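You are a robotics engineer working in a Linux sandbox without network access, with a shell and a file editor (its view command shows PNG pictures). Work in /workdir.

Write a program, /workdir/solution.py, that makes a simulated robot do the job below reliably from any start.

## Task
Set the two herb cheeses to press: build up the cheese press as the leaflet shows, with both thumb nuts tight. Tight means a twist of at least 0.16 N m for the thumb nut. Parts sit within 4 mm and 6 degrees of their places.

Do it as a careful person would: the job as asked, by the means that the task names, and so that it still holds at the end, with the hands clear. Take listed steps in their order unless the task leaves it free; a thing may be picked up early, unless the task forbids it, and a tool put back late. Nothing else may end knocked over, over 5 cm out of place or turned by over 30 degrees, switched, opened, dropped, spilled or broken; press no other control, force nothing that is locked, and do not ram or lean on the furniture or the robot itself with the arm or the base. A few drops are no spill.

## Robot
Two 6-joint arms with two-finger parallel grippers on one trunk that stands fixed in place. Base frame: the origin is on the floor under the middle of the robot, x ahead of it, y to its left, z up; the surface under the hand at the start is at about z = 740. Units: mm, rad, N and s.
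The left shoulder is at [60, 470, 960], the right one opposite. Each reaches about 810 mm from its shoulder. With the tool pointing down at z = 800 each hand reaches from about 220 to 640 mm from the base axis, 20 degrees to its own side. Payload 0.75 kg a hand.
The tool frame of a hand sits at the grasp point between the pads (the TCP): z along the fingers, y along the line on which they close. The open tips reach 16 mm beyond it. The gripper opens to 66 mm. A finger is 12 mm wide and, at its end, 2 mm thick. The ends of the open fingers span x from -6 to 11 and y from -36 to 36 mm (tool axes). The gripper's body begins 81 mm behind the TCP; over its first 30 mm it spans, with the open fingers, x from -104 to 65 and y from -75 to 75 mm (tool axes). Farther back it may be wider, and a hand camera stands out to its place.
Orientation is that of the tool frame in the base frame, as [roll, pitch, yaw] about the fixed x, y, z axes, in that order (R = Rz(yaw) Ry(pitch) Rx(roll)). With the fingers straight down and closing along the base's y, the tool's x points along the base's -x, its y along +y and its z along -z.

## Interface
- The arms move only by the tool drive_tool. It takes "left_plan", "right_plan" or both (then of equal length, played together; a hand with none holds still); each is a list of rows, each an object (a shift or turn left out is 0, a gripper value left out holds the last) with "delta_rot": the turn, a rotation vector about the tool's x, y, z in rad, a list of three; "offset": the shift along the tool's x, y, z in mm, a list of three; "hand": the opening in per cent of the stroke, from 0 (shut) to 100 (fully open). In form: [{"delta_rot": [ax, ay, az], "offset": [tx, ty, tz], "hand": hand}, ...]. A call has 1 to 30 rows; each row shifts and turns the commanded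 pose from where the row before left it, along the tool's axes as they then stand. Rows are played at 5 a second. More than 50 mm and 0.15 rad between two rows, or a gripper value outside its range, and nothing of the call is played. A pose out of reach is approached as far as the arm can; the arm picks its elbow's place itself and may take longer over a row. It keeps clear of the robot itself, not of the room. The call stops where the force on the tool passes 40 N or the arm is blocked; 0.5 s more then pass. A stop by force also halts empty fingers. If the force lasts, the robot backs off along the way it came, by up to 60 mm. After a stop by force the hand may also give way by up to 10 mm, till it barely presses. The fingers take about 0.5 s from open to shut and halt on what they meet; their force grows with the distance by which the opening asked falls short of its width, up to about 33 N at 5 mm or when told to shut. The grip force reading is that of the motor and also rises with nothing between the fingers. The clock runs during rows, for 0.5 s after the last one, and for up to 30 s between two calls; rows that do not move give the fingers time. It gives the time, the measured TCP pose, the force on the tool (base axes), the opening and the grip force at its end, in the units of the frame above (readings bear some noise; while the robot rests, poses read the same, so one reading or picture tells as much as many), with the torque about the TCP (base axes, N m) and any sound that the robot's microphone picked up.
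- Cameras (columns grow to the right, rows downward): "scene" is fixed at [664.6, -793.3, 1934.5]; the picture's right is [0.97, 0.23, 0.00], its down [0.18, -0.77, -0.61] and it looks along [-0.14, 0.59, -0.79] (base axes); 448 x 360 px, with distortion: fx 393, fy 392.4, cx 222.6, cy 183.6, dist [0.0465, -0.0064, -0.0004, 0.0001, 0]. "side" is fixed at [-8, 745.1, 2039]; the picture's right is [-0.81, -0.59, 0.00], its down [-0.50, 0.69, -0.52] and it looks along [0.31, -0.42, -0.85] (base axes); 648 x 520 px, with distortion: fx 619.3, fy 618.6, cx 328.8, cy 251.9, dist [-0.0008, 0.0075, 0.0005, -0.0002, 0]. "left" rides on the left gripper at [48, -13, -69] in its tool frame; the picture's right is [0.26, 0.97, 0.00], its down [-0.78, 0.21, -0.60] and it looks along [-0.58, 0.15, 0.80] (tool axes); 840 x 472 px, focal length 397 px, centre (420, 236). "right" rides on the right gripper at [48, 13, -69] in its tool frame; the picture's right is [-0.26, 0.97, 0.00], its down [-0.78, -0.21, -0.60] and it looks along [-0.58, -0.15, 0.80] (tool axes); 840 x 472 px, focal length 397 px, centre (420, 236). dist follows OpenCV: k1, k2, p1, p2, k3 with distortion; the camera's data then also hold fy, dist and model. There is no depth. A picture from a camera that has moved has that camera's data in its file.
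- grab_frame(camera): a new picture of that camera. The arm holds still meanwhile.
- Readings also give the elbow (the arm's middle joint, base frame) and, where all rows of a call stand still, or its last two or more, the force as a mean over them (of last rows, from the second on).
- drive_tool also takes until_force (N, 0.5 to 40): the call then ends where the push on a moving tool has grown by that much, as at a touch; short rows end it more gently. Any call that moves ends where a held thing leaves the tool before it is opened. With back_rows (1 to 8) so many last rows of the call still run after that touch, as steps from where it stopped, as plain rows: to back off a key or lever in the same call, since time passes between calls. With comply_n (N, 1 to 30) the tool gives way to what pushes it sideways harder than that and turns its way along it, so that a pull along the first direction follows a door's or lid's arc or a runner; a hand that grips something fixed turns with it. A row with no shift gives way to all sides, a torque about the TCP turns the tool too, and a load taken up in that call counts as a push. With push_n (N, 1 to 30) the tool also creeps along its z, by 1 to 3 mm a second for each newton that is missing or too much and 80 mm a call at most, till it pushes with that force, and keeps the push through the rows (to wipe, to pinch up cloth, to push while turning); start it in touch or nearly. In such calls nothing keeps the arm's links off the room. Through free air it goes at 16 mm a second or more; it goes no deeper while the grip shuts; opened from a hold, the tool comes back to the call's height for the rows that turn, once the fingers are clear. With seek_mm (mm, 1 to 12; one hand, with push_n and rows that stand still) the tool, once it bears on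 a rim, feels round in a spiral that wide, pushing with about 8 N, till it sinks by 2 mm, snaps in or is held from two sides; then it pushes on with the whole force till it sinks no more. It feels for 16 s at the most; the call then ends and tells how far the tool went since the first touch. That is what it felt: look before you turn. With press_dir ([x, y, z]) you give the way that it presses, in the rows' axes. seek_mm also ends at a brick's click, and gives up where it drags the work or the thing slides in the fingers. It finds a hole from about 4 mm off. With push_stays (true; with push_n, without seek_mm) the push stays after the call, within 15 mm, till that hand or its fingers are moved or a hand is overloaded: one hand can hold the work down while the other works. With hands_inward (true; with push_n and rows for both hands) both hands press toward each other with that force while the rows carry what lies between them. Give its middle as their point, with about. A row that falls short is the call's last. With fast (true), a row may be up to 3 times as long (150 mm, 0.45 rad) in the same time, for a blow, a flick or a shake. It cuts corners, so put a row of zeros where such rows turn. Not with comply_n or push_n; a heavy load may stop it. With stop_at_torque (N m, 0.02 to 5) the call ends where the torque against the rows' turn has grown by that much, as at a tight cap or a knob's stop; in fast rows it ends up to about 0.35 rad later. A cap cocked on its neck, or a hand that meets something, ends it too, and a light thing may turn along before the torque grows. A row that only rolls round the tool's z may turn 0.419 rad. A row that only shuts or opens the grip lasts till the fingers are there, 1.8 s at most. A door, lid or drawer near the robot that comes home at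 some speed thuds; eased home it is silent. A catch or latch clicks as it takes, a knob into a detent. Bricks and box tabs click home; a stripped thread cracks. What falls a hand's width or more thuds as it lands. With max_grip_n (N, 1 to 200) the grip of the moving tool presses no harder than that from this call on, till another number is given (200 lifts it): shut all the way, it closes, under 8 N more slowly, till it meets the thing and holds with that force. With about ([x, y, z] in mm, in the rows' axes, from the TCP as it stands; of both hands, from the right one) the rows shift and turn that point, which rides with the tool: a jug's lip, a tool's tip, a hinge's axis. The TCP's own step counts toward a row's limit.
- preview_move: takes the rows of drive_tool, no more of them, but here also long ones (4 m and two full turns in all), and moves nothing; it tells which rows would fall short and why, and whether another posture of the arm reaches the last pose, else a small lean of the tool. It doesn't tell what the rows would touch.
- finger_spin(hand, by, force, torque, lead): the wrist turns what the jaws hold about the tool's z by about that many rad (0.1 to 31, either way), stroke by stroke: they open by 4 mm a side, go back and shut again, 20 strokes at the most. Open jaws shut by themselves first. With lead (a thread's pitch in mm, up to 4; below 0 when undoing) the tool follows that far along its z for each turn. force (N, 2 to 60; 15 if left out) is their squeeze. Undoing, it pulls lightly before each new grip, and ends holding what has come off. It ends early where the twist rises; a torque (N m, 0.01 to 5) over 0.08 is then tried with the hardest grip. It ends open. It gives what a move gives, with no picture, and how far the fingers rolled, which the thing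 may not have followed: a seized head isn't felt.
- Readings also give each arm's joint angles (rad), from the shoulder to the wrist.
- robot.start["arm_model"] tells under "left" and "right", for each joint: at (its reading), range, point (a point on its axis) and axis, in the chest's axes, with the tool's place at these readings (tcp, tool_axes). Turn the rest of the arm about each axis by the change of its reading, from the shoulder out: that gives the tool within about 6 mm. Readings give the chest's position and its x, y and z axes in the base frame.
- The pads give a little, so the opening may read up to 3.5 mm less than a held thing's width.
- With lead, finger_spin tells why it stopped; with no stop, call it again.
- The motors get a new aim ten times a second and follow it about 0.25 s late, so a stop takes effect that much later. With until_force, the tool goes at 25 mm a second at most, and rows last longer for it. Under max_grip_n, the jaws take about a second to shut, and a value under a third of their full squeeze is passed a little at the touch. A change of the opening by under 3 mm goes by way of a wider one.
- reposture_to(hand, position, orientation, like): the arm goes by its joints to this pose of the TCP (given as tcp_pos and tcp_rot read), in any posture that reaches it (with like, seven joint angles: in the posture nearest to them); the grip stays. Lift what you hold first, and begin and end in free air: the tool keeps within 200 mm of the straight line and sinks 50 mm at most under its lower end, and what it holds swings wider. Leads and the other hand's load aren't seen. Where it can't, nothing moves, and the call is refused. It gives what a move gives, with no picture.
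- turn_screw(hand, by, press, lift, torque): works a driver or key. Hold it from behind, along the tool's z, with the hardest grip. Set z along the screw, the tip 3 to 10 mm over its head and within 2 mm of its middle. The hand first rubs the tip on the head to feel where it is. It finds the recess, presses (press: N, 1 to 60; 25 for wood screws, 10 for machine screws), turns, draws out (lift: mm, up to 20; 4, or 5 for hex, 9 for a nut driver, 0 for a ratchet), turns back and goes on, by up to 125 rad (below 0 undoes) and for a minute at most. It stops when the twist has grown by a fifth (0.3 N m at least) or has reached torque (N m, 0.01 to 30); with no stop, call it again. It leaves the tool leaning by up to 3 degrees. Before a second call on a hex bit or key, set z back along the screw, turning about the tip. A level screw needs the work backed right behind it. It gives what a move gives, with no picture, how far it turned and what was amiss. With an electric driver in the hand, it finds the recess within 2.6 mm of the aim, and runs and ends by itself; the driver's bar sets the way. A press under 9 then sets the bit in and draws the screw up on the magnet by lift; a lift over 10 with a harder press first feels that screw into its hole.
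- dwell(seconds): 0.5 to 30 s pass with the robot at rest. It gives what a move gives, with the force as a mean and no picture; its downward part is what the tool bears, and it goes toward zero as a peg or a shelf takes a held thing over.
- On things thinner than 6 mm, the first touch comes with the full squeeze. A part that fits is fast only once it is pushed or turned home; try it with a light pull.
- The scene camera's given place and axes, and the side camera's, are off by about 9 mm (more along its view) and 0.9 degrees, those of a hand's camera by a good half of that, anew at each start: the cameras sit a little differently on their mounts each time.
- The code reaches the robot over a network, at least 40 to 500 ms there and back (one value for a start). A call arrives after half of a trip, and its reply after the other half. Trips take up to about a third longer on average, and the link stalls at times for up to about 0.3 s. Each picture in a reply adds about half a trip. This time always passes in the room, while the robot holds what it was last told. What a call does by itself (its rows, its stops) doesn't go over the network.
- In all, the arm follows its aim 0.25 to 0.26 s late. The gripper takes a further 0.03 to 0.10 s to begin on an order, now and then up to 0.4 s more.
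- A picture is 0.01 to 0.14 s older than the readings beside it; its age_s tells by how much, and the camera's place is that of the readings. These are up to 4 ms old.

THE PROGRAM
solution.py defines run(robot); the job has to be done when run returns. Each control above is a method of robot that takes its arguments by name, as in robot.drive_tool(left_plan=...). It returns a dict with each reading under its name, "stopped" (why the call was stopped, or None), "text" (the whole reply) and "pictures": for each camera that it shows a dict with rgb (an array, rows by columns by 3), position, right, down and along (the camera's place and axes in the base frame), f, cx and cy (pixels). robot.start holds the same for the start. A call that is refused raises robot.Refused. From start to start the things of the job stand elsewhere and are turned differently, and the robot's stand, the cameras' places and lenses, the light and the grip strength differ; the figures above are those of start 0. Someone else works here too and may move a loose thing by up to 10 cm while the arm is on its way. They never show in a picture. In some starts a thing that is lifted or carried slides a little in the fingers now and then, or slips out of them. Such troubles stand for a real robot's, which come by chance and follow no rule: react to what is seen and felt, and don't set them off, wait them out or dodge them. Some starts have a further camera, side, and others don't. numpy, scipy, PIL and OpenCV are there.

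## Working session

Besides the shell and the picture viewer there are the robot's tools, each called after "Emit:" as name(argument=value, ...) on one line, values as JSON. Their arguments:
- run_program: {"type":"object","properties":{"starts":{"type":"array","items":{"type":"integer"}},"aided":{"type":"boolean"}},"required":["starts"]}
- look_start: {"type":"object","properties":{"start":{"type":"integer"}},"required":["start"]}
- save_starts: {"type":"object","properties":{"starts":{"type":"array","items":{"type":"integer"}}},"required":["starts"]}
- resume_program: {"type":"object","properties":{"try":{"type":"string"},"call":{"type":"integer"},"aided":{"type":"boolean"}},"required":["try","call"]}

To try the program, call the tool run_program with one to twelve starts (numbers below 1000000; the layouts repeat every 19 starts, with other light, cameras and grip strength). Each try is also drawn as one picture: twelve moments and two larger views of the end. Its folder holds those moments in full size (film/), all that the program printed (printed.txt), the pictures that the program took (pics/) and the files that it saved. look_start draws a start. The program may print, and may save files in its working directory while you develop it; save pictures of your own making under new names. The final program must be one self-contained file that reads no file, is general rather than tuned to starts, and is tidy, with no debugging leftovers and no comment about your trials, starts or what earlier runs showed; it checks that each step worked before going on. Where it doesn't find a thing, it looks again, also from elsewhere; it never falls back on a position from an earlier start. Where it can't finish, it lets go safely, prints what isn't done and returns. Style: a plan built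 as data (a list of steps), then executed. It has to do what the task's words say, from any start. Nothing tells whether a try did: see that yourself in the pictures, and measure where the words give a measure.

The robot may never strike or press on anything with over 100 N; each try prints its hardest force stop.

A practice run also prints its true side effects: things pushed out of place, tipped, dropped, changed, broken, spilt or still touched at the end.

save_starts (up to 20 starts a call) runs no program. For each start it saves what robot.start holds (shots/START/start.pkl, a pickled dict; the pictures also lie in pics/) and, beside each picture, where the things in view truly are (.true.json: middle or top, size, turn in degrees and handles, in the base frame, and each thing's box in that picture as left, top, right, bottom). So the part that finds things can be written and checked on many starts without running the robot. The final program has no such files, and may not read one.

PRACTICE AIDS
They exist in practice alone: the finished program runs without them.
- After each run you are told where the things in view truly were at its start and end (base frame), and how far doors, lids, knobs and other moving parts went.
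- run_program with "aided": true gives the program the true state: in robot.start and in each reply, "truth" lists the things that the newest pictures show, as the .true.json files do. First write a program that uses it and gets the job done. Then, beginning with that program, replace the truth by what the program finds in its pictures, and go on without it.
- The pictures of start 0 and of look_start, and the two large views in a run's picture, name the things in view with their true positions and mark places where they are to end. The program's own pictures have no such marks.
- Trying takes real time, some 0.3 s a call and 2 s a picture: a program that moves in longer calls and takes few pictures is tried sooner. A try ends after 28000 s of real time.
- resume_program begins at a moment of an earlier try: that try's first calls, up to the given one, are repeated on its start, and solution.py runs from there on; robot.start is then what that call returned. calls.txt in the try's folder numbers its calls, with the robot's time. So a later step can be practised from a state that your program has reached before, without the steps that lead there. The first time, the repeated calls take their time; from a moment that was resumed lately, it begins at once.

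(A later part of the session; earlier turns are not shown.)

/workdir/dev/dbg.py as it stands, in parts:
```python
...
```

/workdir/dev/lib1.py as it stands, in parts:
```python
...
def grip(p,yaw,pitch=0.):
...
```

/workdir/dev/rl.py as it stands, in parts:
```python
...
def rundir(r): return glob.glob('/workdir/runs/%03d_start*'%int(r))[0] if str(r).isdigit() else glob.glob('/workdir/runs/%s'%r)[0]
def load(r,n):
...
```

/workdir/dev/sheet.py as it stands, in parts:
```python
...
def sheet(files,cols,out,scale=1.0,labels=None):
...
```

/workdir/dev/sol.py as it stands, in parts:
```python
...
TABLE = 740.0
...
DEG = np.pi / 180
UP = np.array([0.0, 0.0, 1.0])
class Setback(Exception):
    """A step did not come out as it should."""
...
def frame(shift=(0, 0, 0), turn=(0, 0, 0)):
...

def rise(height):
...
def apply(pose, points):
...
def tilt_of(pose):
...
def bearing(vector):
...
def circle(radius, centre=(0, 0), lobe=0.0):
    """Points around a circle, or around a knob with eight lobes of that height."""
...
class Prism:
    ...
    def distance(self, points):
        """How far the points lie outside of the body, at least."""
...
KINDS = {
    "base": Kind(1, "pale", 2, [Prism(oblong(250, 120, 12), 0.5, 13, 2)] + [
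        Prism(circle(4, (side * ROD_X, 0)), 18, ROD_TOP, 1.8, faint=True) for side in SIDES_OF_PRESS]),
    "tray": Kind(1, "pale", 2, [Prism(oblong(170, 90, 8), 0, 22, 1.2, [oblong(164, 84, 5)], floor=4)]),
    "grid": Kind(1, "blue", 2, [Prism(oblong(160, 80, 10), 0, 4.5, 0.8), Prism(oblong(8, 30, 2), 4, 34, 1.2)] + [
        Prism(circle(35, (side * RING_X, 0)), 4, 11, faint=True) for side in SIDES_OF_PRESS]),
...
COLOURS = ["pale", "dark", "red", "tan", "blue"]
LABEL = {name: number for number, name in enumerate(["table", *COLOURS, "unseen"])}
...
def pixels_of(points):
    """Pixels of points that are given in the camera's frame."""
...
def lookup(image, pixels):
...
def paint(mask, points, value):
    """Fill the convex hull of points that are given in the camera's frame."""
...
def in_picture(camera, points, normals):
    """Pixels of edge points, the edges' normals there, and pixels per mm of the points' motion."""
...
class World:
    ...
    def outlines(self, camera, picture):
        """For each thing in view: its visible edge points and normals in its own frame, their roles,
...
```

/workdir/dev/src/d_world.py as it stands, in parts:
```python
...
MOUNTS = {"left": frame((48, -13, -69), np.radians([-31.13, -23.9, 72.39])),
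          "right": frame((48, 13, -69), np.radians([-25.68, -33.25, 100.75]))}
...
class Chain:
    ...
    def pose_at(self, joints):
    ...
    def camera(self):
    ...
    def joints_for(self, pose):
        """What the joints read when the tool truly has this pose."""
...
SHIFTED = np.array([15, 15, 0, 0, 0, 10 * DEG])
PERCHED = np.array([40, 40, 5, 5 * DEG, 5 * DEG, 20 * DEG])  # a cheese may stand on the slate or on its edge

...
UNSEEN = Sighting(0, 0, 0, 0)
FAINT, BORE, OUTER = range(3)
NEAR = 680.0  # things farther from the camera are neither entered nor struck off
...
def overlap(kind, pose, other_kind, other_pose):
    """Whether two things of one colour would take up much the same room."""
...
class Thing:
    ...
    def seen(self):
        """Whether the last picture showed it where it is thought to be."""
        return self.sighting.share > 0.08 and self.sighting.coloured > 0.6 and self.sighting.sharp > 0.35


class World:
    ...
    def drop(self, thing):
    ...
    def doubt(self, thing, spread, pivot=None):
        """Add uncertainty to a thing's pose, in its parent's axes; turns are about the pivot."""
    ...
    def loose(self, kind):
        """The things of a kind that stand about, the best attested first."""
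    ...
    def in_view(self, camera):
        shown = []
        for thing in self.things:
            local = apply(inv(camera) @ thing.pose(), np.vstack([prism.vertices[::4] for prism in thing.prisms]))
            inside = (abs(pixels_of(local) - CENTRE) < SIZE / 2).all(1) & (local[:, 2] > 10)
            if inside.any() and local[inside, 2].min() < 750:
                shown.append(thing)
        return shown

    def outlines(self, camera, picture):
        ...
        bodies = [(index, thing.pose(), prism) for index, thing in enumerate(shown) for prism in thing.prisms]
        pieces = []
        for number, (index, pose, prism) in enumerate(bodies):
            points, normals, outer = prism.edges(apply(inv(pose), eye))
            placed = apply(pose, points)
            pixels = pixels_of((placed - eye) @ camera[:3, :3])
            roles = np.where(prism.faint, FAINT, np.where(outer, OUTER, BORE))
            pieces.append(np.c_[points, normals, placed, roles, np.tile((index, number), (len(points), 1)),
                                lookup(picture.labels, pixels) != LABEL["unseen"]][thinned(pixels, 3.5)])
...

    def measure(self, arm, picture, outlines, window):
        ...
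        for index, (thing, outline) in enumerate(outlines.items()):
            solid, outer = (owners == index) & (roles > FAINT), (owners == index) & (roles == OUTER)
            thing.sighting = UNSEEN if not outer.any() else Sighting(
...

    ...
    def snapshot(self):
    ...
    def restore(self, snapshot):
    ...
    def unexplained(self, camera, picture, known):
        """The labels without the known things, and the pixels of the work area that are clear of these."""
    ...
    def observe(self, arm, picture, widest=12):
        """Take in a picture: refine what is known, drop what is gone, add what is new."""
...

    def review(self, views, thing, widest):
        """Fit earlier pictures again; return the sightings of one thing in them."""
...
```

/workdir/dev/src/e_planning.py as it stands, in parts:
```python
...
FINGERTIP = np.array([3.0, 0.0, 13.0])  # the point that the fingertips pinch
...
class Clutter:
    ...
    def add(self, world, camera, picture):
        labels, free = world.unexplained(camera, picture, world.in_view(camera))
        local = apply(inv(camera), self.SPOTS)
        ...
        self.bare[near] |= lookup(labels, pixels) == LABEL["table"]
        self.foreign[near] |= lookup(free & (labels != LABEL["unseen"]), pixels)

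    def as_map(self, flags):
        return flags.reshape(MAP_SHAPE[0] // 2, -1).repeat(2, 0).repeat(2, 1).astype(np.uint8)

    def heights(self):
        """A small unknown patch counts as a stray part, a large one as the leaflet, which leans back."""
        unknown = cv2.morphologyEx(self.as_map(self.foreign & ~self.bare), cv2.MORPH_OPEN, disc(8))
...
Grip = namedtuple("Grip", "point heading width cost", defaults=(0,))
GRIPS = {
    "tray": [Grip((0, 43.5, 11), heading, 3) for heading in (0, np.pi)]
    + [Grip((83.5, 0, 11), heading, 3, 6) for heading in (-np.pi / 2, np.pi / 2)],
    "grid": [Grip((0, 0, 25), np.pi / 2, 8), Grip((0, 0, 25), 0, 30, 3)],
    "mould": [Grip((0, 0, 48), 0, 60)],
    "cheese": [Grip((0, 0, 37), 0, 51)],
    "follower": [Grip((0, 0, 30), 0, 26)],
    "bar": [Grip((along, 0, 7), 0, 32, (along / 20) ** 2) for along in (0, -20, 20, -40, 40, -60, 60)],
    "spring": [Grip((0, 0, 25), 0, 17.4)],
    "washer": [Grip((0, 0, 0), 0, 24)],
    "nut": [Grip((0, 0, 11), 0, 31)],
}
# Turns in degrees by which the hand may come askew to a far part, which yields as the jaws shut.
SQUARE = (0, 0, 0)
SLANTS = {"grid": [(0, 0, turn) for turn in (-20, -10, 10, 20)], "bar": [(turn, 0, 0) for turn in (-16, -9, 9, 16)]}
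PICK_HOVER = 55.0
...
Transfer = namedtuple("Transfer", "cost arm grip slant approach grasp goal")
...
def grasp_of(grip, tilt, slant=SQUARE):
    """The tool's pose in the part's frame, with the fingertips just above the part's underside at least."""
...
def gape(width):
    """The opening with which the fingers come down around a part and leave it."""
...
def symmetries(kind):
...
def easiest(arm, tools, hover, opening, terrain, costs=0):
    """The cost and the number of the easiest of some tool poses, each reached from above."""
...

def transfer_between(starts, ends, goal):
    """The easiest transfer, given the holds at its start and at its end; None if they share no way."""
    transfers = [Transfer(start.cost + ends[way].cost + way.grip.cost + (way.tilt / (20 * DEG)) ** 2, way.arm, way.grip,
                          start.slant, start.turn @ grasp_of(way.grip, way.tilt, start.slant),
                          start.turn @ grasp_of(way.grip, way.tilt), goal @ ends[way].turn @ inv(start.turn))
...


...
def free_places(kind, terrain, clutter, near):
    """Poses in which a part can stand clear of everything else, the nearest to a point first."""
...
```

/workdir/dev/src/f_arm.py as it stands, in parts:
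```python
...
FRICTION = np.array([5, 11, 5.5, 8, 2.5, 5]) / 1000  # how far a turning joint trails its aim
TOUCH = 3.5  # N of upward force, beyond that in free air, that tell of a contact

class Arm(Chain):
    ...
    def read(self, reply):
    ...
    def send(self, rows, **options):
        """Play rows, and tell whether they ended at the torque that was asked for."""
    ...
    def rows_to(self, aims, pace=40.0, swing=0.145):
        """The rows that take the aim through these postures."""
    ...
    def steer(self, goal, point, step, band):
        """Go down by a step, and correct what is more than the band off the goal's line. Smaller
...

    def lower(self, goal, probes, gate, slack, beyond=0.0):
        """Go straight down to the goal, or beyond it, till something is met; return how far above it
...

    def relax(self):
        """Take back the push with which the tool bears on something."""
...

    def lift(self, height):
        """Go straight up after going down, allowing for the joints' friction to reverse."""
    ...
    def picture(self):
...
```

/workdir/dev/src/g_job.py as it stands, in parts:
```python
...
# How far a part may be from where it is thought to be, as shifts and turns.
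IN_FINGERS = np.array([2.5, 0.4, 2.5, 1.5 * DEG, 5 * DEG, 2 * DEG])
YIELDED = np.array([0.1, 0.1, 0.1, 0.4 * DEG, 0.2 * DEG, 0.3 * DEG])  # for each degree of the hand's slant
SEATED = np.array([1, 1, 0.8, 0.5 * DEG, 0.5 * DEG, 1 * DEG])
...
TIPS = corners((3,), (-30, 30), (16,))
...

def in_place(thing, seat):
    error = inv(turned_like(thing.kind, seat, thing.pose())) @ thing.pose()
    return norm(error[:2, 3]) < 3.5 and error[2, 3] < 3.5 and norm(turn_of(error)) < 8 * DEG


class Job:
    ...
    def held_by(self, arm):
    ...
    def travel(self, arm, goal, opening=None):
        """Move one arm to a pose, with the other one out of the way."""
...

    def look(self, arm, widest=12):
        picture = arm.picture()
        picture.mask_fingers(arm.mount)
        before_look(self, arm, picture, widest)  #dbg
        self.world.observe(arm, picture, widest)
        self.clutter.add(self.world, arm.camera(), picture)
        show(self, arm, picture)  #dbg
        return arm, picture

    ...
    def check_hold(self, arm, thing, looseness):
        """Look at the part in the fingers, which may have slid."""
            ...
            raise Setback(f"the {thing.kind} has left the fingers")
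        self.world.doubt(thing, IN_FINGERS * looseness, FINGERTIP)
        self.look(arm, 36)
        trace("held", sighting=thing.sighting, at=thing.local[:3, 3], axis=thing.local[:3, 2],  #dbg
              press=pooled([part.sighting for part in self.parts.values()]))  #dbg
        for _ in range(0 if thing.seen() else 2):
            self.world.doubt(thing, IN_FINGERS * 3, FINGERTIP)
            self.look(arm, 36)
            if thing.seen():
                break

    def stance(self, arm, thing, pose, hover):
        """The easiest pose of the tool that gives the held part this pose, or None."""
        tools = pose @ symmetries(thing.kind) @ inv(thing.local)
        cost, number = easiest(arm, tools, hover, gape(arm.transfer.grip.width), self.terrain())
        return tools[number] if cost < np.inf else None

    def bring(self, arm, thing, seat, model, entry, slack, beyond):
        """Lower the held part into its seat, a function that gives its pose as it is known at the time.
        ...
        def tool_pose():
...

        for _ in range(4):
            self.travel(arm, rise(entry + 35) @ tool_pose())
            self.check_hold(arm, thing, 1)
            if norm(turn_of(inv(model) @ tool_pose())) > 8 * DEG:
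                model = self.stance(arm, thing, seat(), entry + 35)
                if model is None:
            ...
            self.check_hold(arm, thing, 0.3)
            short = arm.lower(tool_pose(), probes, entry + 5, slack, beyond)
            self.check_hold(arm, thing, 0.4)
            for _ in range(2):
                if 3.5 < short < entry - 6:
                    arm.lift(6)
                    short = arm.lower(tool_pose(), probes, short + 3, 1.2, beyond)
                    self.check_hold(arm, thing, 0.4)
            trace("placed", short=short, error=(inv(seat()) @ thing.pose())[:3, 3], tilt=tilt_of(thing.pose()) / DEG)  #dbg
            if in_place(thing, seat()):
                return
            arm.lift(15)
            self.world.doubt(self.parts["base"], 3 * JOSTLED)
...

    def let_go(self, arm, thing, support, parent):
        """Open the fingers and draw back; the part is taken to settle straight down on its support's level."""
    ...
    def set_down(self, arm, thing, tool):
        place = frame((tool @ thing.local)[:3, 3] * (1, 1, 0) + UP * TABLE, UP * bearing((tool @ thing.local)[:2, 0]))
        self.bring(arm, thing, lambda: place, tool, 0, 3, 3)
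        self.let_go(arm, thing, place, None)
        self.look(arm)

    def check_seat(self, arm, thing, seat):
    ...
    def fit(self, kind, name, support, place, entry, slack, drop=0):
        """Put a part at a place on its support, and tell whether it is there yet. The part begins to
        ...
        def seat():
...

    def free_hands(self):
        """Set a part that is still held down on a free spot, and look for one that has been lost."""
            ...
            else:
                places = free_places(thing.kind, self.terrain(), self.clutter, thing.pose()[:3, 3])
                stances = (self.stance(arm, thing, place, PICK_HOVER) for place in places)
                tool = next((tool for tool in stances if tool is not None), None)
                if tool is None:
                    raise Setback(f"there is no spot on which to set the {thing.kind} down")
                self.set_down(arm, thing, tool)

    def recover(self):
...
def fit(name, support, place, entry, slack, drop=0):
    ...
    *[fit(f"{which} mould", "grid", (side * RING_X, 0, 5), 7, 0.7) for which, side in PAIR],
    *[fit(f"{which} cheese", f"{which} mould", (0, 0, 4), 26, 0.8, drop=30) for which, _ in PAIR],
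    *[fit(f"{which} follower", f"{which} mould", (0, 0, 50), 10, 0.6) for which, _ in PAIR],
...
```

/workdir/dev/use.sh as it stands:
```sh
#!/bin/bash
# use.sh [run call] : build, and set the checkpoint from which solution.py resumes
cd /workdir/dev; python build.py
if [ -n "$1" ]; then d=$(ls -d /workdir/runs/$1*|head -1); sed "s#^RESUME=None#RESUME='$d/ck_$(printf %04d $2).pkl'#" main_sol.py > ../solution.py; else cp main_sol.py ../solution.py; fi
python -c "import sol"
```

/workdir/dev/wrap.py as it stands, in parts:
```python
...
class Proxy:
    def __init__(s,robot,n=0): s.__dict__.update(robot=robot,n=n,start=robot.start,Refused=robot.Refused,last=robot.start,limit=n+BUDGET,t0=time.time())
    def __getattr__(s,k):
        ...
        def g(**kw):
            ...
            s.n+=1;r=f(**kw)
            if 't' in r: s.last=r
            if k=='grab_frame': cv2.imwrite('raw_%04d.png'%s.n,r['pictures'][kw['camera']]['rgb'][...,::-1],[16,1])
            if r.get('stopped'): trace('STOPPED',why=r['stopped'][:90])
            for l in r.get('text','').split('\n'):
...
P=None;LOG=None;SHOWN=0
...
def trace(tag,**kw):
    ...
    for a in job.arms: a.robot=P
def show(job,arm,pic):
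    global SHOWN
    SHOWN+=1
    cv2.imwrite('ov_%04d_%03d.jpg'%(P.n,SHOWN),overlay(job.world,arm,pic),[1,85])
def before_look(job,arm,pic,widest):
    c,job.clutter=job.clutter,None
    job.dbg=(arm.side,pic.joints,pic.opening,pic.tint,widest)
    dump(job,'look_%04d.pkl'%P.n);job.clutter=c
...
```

View /workdir/view/a.png

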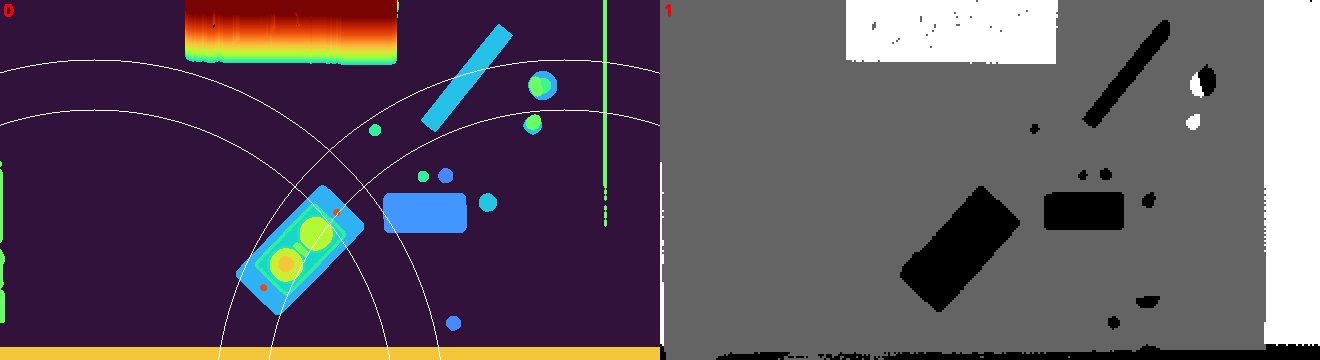

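```bash
cd /workdir/dev; python - <<'E'
def sub(p,*pairs):
    s=open(p).read()
    for a,b in pairs:
        assert s.count(a)==1,(p,a,s.count(a))
        s=s.replace(a,b)
    open(p,'w').write(s)
open('edit.py','w').write('''def sub(p,*pairs):
    p='/workdir/dev/src/'+p if '/' not in p else p
    s=open(p).read()
    for a,b in pairs:
        assert s.count(a)==1,(p,a,s.count(a))
        s=s.replace(a,b)
    open(p,'w').write(s)
def between(p,a,b,new):
    p='/workdir/dev/src/'+p if '/' not in p else p
    s=open(p).read();assert s.count(a)==1,(a,s.count(a))
    i=s.index(a);j=s.index(b,i+1) if b else len(s)
    open(p,'w').write(s[:i]+new+s[j:])
''')
from edit import *
sub('d_world.py',
('FAINT, BORE, OUTER = range(3)','FAINT, BORE, BACKED, OUTER = range(4)  # kinds of edges; a backed one has its own colour behind it'),
('''        pieces = []
        for number, (index, pose, prism) in enumerate(bodies):
''','''        pieces, masks = [], {colour: np.zeros_like(picture.labels) for colour in COLOURS}
        for index, pose, prism in bodies:
            paint(masks[KINDS[shown[index].kind].colour], apply(inv(camera) @ pose, prism.vertices), 1)
        for number, (index, pose, prism) in enumerate(bodies):
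'''),
('''            pixels = pixels_of((placed - eye) @ camera[:3, :3])
            roles = np.where(prism.faint, FAINT, np.where(outer, OUTER, BORE))
''','''            pixels, across, _ = in_picture(camera, placed, normals @ pose[:3, :3].T)
            backed = lookup(masks[KINDS[shown[index].kind].colour], pixels + 4 * across)
            roles = np.where(prism.faint, FAINT, np.where(outer, OUTER - backed, BORE))
'''),
("(owners == index) & (roles == OUTER)","(owners == index) & (roles >= BACKED)"),
('''        for thing in self.things:
            thing.evidence += thing.sighting.share * (thing.sighting.sharp + thing.sighting.distinct - 1)
''','''        for thing in self.things:
            thing.evidence += thing.sighting.share * (thing.sighting.sharp + thing.sighting.distinct - 1)
        for kind in KINDS:
            for better, worse in itertools.combinations(self.loose(kind), 2):
                if worse in self.things and not worse.pinned and overlap(kind, better.pose(), kind, worse.pose()):
                    self.drop(worse)
'''),
('''    def review(self''','''    def follow_slide(self, arm, picture, thing):
        """If a held thing does not suit the picture, try whether it has slid far in the fingers."""
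        before, trials = self.snapshot(), []
        for depth, looseness in ((0, 0), (0, 3), (4, 1), (8, 1)):
            thing.local = rise(depth) @ thing.local
            self.doubt(thing, IN_FINGERS * looseness, FINGERTIP)
            start = self.snapshot()
            self.fit(arm, picture, 36)
            trials.append((thing.seen() * thing.sighting.sharp + 0.15 * (not trials), start))
            self.restore(before)
            if trials[0][0] > 0.7:
                break
        self.restore(max(trials, key=lambda trial: trial[0])[1])

    def review(self'''),
('''PERCHED = np''','''IN_FINGERS = np.array([2.5, 0.4, 2.5, 1.5 * DEG, 5 * DEG, 2 * DEG])
PERCHED = np'''),
("self.sighting.share > 0.08 and","self.sighting.share > 0.04 and"))
sub('g_job.py',("IN_FINGERS = np.array([2.5, 0.4, 2.5, 1.5 * DEG, 5 * DEG, 2 * DEG])\n",""),
('''        before_look(self, arm, picture, widest)  #dbg
''','''        before_look(self, arm, picture, widest)  #dbg
        if self.held_by(arm):
            self.world.follow_slide(arm, picture, self.held_by(arm))
'''),
('''        for _ in range(0 if thing.seen() else 2):
            self.world.doubt(thing, IN_FINGERS * 3, FINGERTIP)
            self.look(arm, 36)
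            if thing.seen():
                break
''',''),
('''            short = arm.lower(tool_pose(), probes, entry + 5, slack, beyond)
            self.check_hold(arm, thing, 0.4)
            for _ in range(2):
                if 3.5 < short < entry - 6:
                    arm.lift(6)
                    short = arm.lower(tool_pose(), probes, short + 3, 1.2, beyond)
                    self.check_hold(arm, thing, 0.4)
''','''            short = arm.lower(tool_pose(), probes, entry + 5, slack, beyond, feel=True)
            self.check_hold(arm, thing, 0.4)
            for _ in range(2):
                if leeway < short < entry - 6:
                    arm.lift(6)
                    short = arm.lower(tool_pose(), probes, short + 3, slack, beyond, feel=True)
                    self.check_hold(arm, thing, 0.4)
'''),
('''            if in_place(thing, seat()):
                return
''','''            if in_place(thing, seat(), leeway):
                return
'''),
('''        for _ in range(4):
            self.travel(arm, rise(entry + 35)''','''        leeway = np.clip(0.45 * entry, 3.5, 6)
        for _ in range(4):
            self.travel(arm, rise(entry + 35)'''),
("def in_place(thing, seat):","def in_place(thing, seat, leeway=3.5):"),
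("error[2, 3] < 3.5 and","error[2, 3] < leeway and"),
('''        self.bring(arm, thing, lambda: place, tool, 0, 3, 3)
        self.let_go(arm, thing, place, None)
        self.look(arm)
''','''        self.travel(arm, rise(35) @ tool)
        self.check_hold(arm, thing, 1)
        level = self.stance(arm, thing, place, 35, tool)
        if level is not None:
            tool = level
        tool = rise(TABLE - apply(tool @ thing.local, thing.prisms[0].vertices)[:, 2].min()) @ tool
        self.travel(arm, rise(25) @ tool)
        short = arm.lower(tool, TIPS, 10, 3, 3)
        trace("set", short=short, level=level is not None)  #dbg
        self.let_go(arm, thing, place, None)
        self.world.doubt(thing, SHIFTED / 3)
        self.look(arm, 26)
'''),
('''    def stance(self, arm, thing, pose, hover):
        """The easiest pose of the tool that gives the held part this pose, or None."""
        tools = pose @ symmetries(thing.kind) @ inv(thing.local)
        cost, number = easiest(arm, tools, hover, gape(arm.transfer.grip.width), self.terrain())
''','''    def stance(self, arm, thing, pose, hover, model):
        """The easiest pose of the tool that gives the held part this pose, preferably like the model; or None."""
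        tools = pose @ symmetries(thing.kind) @ inv(thing.local)
        cost, number = easiest(arm, tools, hover, gape(arm.transfer.grip.width), self.terrain(),
                               3 * norm((tools - model)[:, :3, :3], axis=(1, 2)))
'''),
("model = self.stance(arm, thing, seat(), entry + 35)","model = self.stance(arm, thing, seat(), entry + 35, model)"),
('''                places = free_places(thing.kind, self.terrain(), self.clutter, thing.pose()[:3, 3])
                stances = (self.stance(arm, thing, place, PICK_HOVER) for place in places)
                tool = next((tool for tool in stances if tool is not None), None)
                if tool is None:
                    raise Setback(f"there is no spot on which to set the {thing.kind} down")
                self.set_down(arm, thing, tool)
''','''                self.set_down(arm, thing, self.resting_place(arm, thing))
'''),
('''    def free_hands(self):''','''    def resting_place(self, arm, thing):
        """A pose of the tool in which the held part stands on a free spot nearby."""
        terrain, choices = self.terrain(), []
        for place in free_places(thing.kind, terrain, self.clutter, thing.pose()[:3, 3]):
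            tools = place @ symmetries(thing.kind) @ arm.transfer.grasp
            cost, number = easiest(arm, tools, PICK_HOVER, gape(arm.transfer.grip.width), terrain)
            if cost < np.inf:
                choices.append((cost + 0.3 * len(choices), tools[number]))
            if len(choices) == 10:
                break
        if not choices:
            raise Setback(f"there is no spot on which to set the {thing.kind} down")
        return min(choices, key=lambda choice: choice[0])[1]

    def free_hands(self):'''),
('''        place = frame((tool @ thing.local)[:3, 3] * (1, 1, 0) + UP * TABLE, UP * bearing((tool @ thing.local)[:2, 0]))
''','''        """Lower the held part on to the table, where it would stand if the tool had this pose."""
        place = tool @ inv(arm.transfer.grasp)
'''))
sub('e_planning.py',
("labels, free = world.unexplained(camera, picture, world.in_view(camera))","labels, free = world.unexplained(camera, picture, world.things)"),
('''        self.foreign[near] |= lookup(free & (labels != LABEL["unseen"]), pixels)
''','''        self.foreign[near] |= lookup(free & (labels != LABEL["unseen"]), pixels)
        unknown = np.flatnonzero(self.foreign & ~self.bare)
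        for thing in world.things:
            if thing.parent is None and thing.seen():
                spots = unknown[norm(self.SPOTS[unknown] - thing.pose()[:3, 3], axis=1) < thing.prisms[0].radius + 30]
                self.foreign[spots] = thing.prisms[0].distance(apply(inv(thing.pose()), self.SPOTS[spots])) > 15
'''))
between('f_arm.py','    def lower(self','    def relax(self','''    def lower(self, goal, probes, gate, slack, beyond=0.0, feel=False):
        """Go straight down to the goal, or beyond it, till something is met; return how far above it
        the tool ends. At the gate's height, first get the probes (points that ride with the tool)
        within slack of their line. With feel, try to jiggle past what is met."""
        free, lined_up, met = [], False, np.inf
        for _ in range(60):
            gaps = apply(self.pose(), probes) - apply(goal, probes)
            height, astray = gaps[:, 2].mean(), norm(gaps[:, :2], axis=1).max()
            trace("lower", height=height, astray=astray, force=self.force)  #dbg
            if not lined_up:
                free.append(np.clip(self.force[2], -0.3, 2))
                self.free_lag = self.aim - self.joints
                if height < gate + 1.5:
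                    lined_up, slack = astray < slack or height < gate - 2.5, slack * 1.1
            if height < 0.6 - beyond:
                break
            if self.force[2] - np.median(free) > TOUCH:
                if not feel or height < 2.5 or height > met - 1.5:
                    break
                met = height
                self.jiggle()
                continue
            if lined_up:
                step = min(np.clip(0.6 * min(height, gate - 4 - height), 3.5, 12), height + beyond + 0.5)
            else:
                step = np.clip(0.6 * (height - gate), 1.5, 30)
            self.steer(goal, probes.mean(0), step, 0.5 if not lined_up else 1 if height > gate - 9 else 2)
        return height

    def jiggle(self):
        """Bear down lightly and rock the wrist's joints, so that a part slips off an edge that it has caught on."""
        relaxed = self.joints + np.where(self.PLAY, 0, self.free_lag)
        middle = self.joints_for(rise(-3) @ self.pose_at(relaxed))
        rolls, pitches = np.array([(1, 0), (-1, 0), (0, 1), (0, -1), (1, 1), (-1, -1), (1, -1), (-1, 1), (0, 0)]).T
        roll = 0.019 / max(np.sin(middle[4]), 0.5)
        rocks = np.outer(rolls, (0, 0, 0, roll, 0, -roll * np.cos(middle[4]))) + np.outer(pitches, (0, 0, 0, 0, 0.013, 0))
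        self.send(self.rows_to(middle + np.repeat(rocks, 2, 0)))
        trace("jiggle", force=self.force)  #dbg

''')
sub('f_arm.py',("TOUCH = 3.5 ","TOUCH = 4.0 "))
sub('/workdir/dev/wrap.py',
("            if 't' in r: s.last=r\n","            if 't' in r: s.last=r\n            if k=='grab_frame': s.truth=r.get('truth')\n"),
("t0=time.time())","t0=time.time(),truth=None,gauge=np.zeros(3))"),
("    SHOWN+=1\n","""    SHOWN+=1
    try:
        if P.truth and job.parts: truth(job,arm)
    except Exception: traceback.print_exc(file=LOG)
"""),
("def show(","""def middle(t):
    V=np.vstack([p.vertices for p in t.prisms]);m=(V.min(0)+V.max(0))/2
    return sol.apply(t.pose(),m)
def truth(job,arm):
    T=P.truth if isinstance(P.truth,list) else P.truth['things']
    pickle.dump(T,open('tr_%04d.pkl'%P.n,'wb'))
    def near(t):
        c=[x for x in T if x['name'].split()[-1]==t.kind]
        return min(c,key=lambda x:np.linalg.norm(x['centre']-middle(t))) if c else None
    b=job.parts['base'];tb=near(b)
    if tb: P.gauge=tb['centre']-middle(b)
    t=job.held_by(arm);x=t and near(t)
    if x:
        yaw=(x['yaw']-np.degrees(sol.bearing(t.pose()[:2,0]))+90)%180-90 if sol.KINDS[t.kind].turns else 0
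        trace('truth',kind=t.kind,err=x['centre']-middle(t)-P.gauge,yaw=float(yaw),tilt=(float(x.get('tilt',0)),float(np.degrees(sol.tilt_of(t.pose())))),inhand=sol.apply(np.linalg.inv(arm.pose()),x['centre']-P.gauge),base=bool(tb))
def show("""))
E
python build.py; cat > t21.py <<'E'
# replay held looks with the current code
from rl import *
import sys
r=sys.argv[1]
for n in sys.argv[2:]:
    job,arm,pic,w=load(r,n);t=job.held_by(arm);t0=time.time();arm.joints=pic.joints
    was=t.local[:3,3].copy()
    job.world.follow_slide(arm,pic,t);job.world.observe(arm,pic,w)
    print(n,t.kind,was,t.local[:3,3],t.local[:3,2],np.array(t.sighting),'%.2fs'%(time.time()-t0))
E
export OMP_NUM_THREADS=1; python t21.py 031_start2 73 82 91; python t21.py 031_start17 70 74 83 90; python t21.py 031_start5 69 74
```

```text
73 tray [  2.41 -43.56  22.88] [  0.8  -43.89  25.73] [ 0.15  0.05 -0.99] [0.05 0.67 1.   0.  ] 0.66s
82 tray [  2.25 -42.85  16.53] [  2.26 -42.86  16.5 ] [-0.05  0.08 -1.  ] [0.05 0.36 0.88 0.12] 0.92s
91 tray [  2.4  -42.39   5.1 ] [  1.93 -42.37  13.01] [ 0.04  0.08 -1.  ] [0.07 0.56 0.9  0.2 ] 0.48s
70 tray [ 5.   43.48 23.24] [ 4.63 43.15 28.55] [ 0.01  0.05 -1.  ] [0.12 0.62 1.   0.53] 0.28s
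74 tray [ 4.63 43.15 28.55] [ 4.7  43.22 28.65] [ 0.01  0.05 -1.  ] [0.12 0.62 1.   0.53] 0.26s
83 tray [ 4.7  43.22 28.65] [ 4.68 43.27 28.57] [ 0.02  0.05 -1.  ] [0.12 0.65 1.   1.  ] 0.28s
90 tray [ 4.65 43.32 28.65] [ 5.14 43.42 28.05] [ 0.02  0.04 -1.  ] [0.12 0.78 1.   0.94] 0.28s
69 tray [ 2.33 43.56 21.05] [ 2.51 43.93 22.46] [-0.01 -0.02 -1.  ] [0.1  0.66 1.   0.4 ] 0.36s
74 tray [ 2.51 43.93 22.46] [ 2.56 44.07 22.65] [-0.01 -0.02 -1.  ] [0.1  0.76 1.   0.4 ] 0.37s
```

```bash
cd /workdir/dev; cat > t22.py <<'E'
from rl import *
import sys
def z(r,n,box,sc):
    job,arm,pic,w=load(r,n);t=job.held_by(arm);arm.joints=pic.joints
    x0,y0,x1,y1=box
    im=cv2.imread(rundir(r)+'/raw_%04d.png'%int(n))[y0:y1,x0:x1];im=cv2.resize(im,None,fx=sc,fy=sc,interpolation=cv2.INTER_CUBIC)
    for col in ((0,160,0),(255,0,255)):
        cam=arm.camera();o=job.world.outlines(cam,pic)[t]
        for u in pixels_of(apply(inv(cam)@t.pose(),o[0])): cv2.circle(im,tuple(((u+.5-(x0,y0))*sc).astype(int).tolist()),2,col,-1)
        if col[0]==0: job.world.follow_slide(arm,pic,t);job.world.observe(arm,pic,w)
    return im
sheet([z('031_start2',73,(280,0,540,472),2),z('031_start17',70,(280,0,840,472),2)],2,'/workdir/view/a.png',.75)
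E
python t22.py
```

```text
(no output)
```

View /workdir/view/a.png

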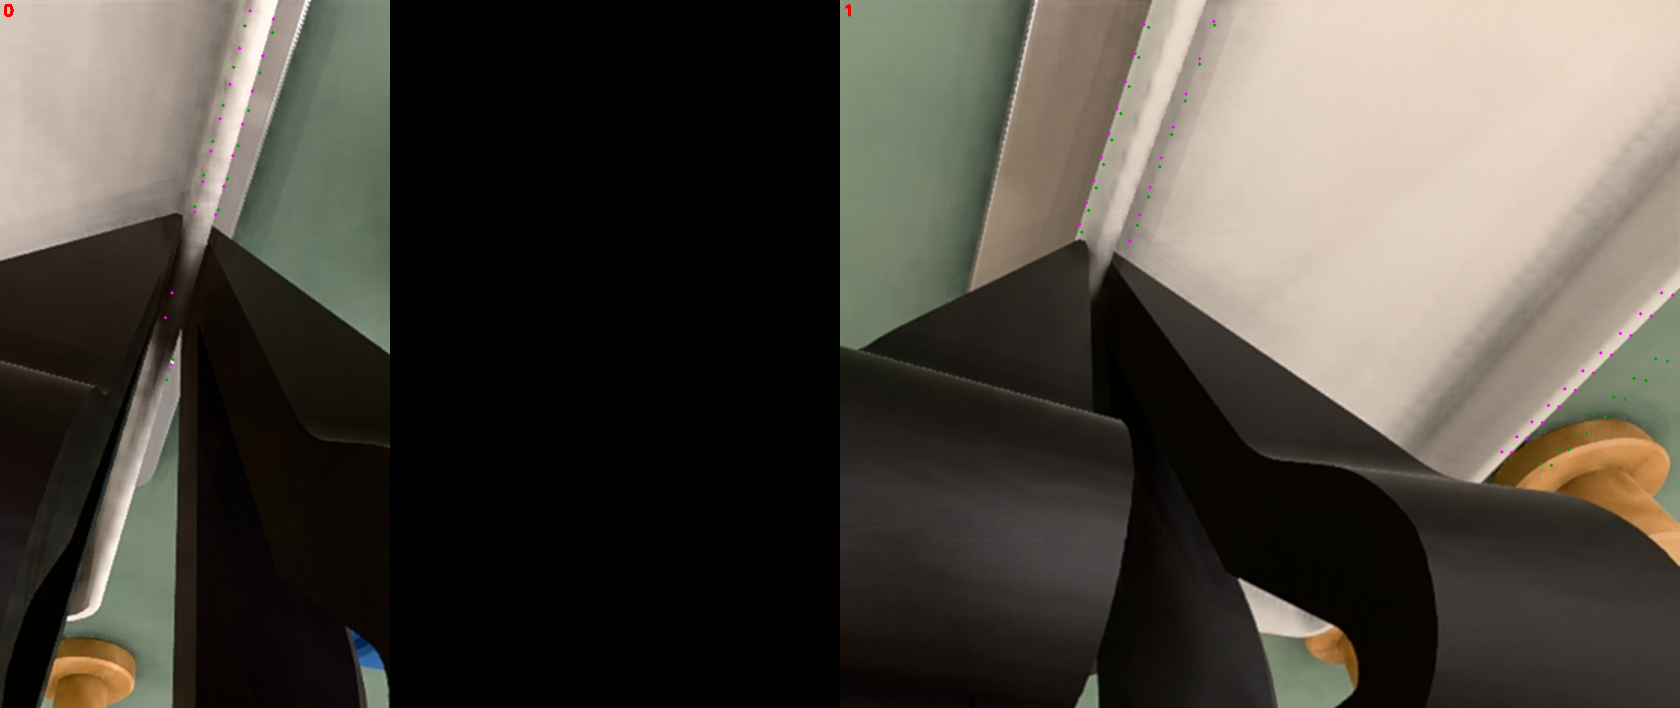

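```bash
cd /workdir/dev; python - <<'E'
from edit import *
between('d_world.py','    def follow_slide(','    def review(self','''    def follow_slide(self, arm, picture, thing, looseness):
        """Allow for a held thing having slid in the fingers, and far if it does not suit the picture
        otherwise. One that hardly shows is left where it is."""
        before, trials = self.snapshot(), []
        for depth, spread in ((0, looseness), (0, 3), (5, 1), (10, 1)):
            thing.local = frame(-depth * arm.pose()[2, :3]) @ thing.local
            self.doubt(thing, IN_FINGERS * spread, FINGERTIP)
            start = self.snapshot()
            self.fit(arm, picture, 36)
            self.restore(before)
            if not trials and thing.sighting.share < 0.075:
                return
            trials.append((thing.seen() * thing.sighting.sharp + 0.15 * (not trials), start))
            if trials[0][0] > 0.7:
                break
        self.restore(max(trials, key=lambda trial: trial[0])[1])

''')
sub('d_world.py',("IN_FINGERS = np.array([2.5, 0.4, 2.5, 1.5 * DEG, 5 * DEG, 2 * DEG])","IN_FINGERS = np.array([2.5, 0.4, 3.5, 0.9 * DEG, 5 * DEG, 1.5 * DEG])"))
sub('g_job.py',("def look(self, arm, widest=12):","def look(self, arm, widest=12, looseness=0):"),
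('''        if self.held_by(arm):
            self.world.follow_slide(arm, picture, self.held_by(arm))
''','''        if looseness:
            self.world.follow_slide(arm, picture, self.held_by(arm), looseness)
'''),
('''        self.world.doubt(thing, IN_FINGERS * looseness, FINGERTIP)
        self.look(arm, 36)
''','''        self.look(arm, 36, looseness)
'''),
("(0, 0, 4), 26, 0.8, drop=30)","(0, 0, 4), 23, 0.8, drop=33)"))
between('e_planning.py','GRIPS = {','# Turns in degrees','''GRIPS = {
    "tray": [Grip((0, 43.5, 10), heading, 3) for heading in (0, np.pi)]
    + [Grip((83.5, 0, 10), heading, 3, 6) for heading in (-np.pi / 2, np.pi / 2)],
    "grid": [Grip((0, 0, height), heading, width, cost + extra) for height, cost in ((19, 0), (26, 3))
             for heading, width, extra in ((np.pi / 2, 8, 0), (0, 30, 3))],
    "mould": [Grip((0, 0, 39), 0, 60), Grip((0, 0, 48), 0, 60, 3)],
    "cheese": [Grip((0, 0, 33), 0, 51), Grip((0, 0, 38), 0, 51, 3)],
    "follower": [Grip((0, 0, 23), 0, 26), Grip((0, 0, 31), 0, 26, 3)],
    "bar": [Grip((along, 0, 6), 0, 32, (along / 20) ** 2) for along in (0, -20, 20, -40, 40, -60, 60)],
    "spring": [Grip((0, 0, 14), 0, 17.4), Grip((0, 0, 25), 0, 17.4, 3)],
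    "washer": [Grip((0, 0, 0), 0, 24)],
    "nut": [Grip((0, 0, 10), 0, 31)],
}
''')
sub('e_planning.py',('''    transfers = [Transfer(start.cost + ends[way].cost + way.grip.cost + (way.tilt / (20 * DEG)) ** 2, way.arm, way.grip,
                          start.slant,''','''    transfers = [Transfer(start.cost + ends[way].cost + drawbacks(way), way.arm, way.grip,
                          start.slant,'''),
('''def transfer_between(''','''def drawbacks(way):
    """The cost of a way to hold a part: of the grip, of the tilt, and of having it on the camera's blind side."""
    aside = inv(grasp_of(way.grip, way.tilt))[1, 3] * np.sign(MOUNTS[way.arm.side][1, 3])
    return way.grip.cost + (way.tilt / (20 * DEG)) ** 2 + 5 * (aside > 20)


def transfer_between('''))
E
./use.sh; export OMP_NUM_THREADS=1; (timeout 560 python t16.py 0 1 3 4 5 7  > /tmp/a.out &  timeout 560 python t16.py 10 12 14 15 16 17 > /tmp/b.out; wait); cat /tmp/a.out /tmp/b.out; df -h /workdir | tail -1; du -sh /workdir/runs/031*; free -m
```

```text
0 44s tra:L0/4 gri:L0/3 mou:L12/3 mou:L31/6 che:L22/7 che:R12/3> che:L12/5 fol:L31/9 fol:R38/10 EARLY-nut:R44/14 bar:R22*40s16/26> bar:L12/3 spr:R22/3> spr:L0/4 spr:R31/7 was:R31/5> was:L0/4 was:none nut:L0/3 nut:R31/6 arc:L0/45 arc:L31/18
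1 26s tra:L0/4 gri:L12/3 mou:L12/3 mou:L12/3 che:R0/4 che:R12/6 fol:R0/4 fol:R31/6 bar:L44*60/36 spr:R12/4 spr:R31/7 was:R12/4 was:R31/7 nut:R12/3 nut:R31/6 arc:R0/45 arc:R31/16
3 21s tra:L0/3> tra:R0/4 gri:L38/8 mou:L38/9 mou:L31/10 che:R0/5 che:R0/4 fol:R12/4 fol:R0/4 bar:R0/2 spr:R22/6 spr:R31/6 was:R22/6 was:R12/4 nut:R22/5 nut:R0/3 arc:R31/18 arc:R0/45
4 26s tra:L0/2> tra:R12/6 gri:L31/5 mou:L31/7 mou:L38/9 che:R0/4 che:R22/7 fol:R0/4 fol:R22/5 bar:R12/6 spr:R31/6 spr:R49*0/17 was:R0/4 was:R38/9 nut:R0/3 nut:R38/8 arc:R0/45 arc:L38/14
5 33s tra:L0/4 gri:L44*0s20/30> gri:L0/3 mou:L12/3 mou:L31/6 che:R22/6 che:R22/7 fol:R22/5 fol:R22/5 bar:R31*20s-16/22> bar:L12/3 spr:R31/7 spr:R22/6 was:R31/7 was:R22/5 nut:R31/6 nut:R22/4 arc:L0/45 arc:R22/18
7 29s tra:L0/2> tra:R12/6 gri:L0/2> gri:R22/4 mou:L44/14 mou:L31/5> mou:R12/6 che:R22/7 che:R12/6 fol:R22/6 fol:R38/10 bar:R22*20/10 spr:R44/9 spr:R31/6 was:R38/10 was:R12/4 nut:R44/8 nut:R12/3 arc:L22/15 arc:R0/45
10 31s tra:L12/6 gri:L54*0/24> gri:L12/4 mou:L22/4 mou:L12/4 che:R0/4 che:R49*0/18 fol:R22/5 fol:R22/6 bar:R0/2 spr:R22/5 spr:R31/7 was:R12/5 was:R0/4 nut:R22/4 nut:R22/4 arc:R12/21 arc:R0/45
12 21s tra:L12/3> tra:R12/6 gri:L22*0/6> gri:R22/4 mou:L31/9 mou:L38*0/13 che:R31/8 che:R38/11 fol:R22/7 fol:R12/5 bar:R22*20/11 spr:R44/11 spr:R12/4 was:R44/10 was:R12/4 nut:R44/9 nut:R12/3 arc:L22/20 arc:R0/45
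14 18s tra:L12/12 gri:L31/8 mou:L31/8 mou:L31/9 che:R31/8 che:R12/6 fol:R31/6 fol:R12/5 bar:R31*20/9 spr:L22/6 spr:R12/4 was:R44/12 was:R12/4 nut:R44/11 nut:R38/7 arc:L22/21 arc:R0/45
15 28s tra:L0/4 gri:L22/4 mou:L12/3 mou:L12/3 che:R22/7 che:L49/27 fol:R22/5 fol:R12/5 bar:R31*20s16/21> bar:R38*20/15 spr:R38/8 spr:R22/5 was:R38/8 was:R22/5 nut:R38/7 nut:R12/4 arc:L31/15 arc:L0/45
16 24s tra:L0/2> tra:R0/4 gri:L44s20/29 mou:L31/9 mou:L44/13 che:R0/4 che:R12/5 fol:R0/4 fol:L49*0/19 bar:R38*20/15 spr:R0/4 spr:R31/7 was:R0/4 was:R22/7 nut:R0/3 nut:R31/6 arc:R0/45 arc:R31/17
17 38s tra:L0/4 gri:L12*0/8 mou:L12/3 mou:L22/4 che:R31/8 che:R38/10 fol:L22/5 fol:L44*0/14 bar:R12s16/18> bar:L0/3 spr:R31/7 spr:R49/14 was:R31/6 was:R0/2> was:L0/4 nut:L22/4 nut:R44/13 arc:L22/18 arc:L0/45
/dev/vda        252G  4.1G   78G   5% /
352M	/workdir/runs/031_start17
46M	/workdir/runs/031_start2
139M	/workdir/runs/031_start5
               total        used        free      shared  buff/cache   available
Mem:            3987         355        3333          13         525        3631
Swap:              0           0           0
```

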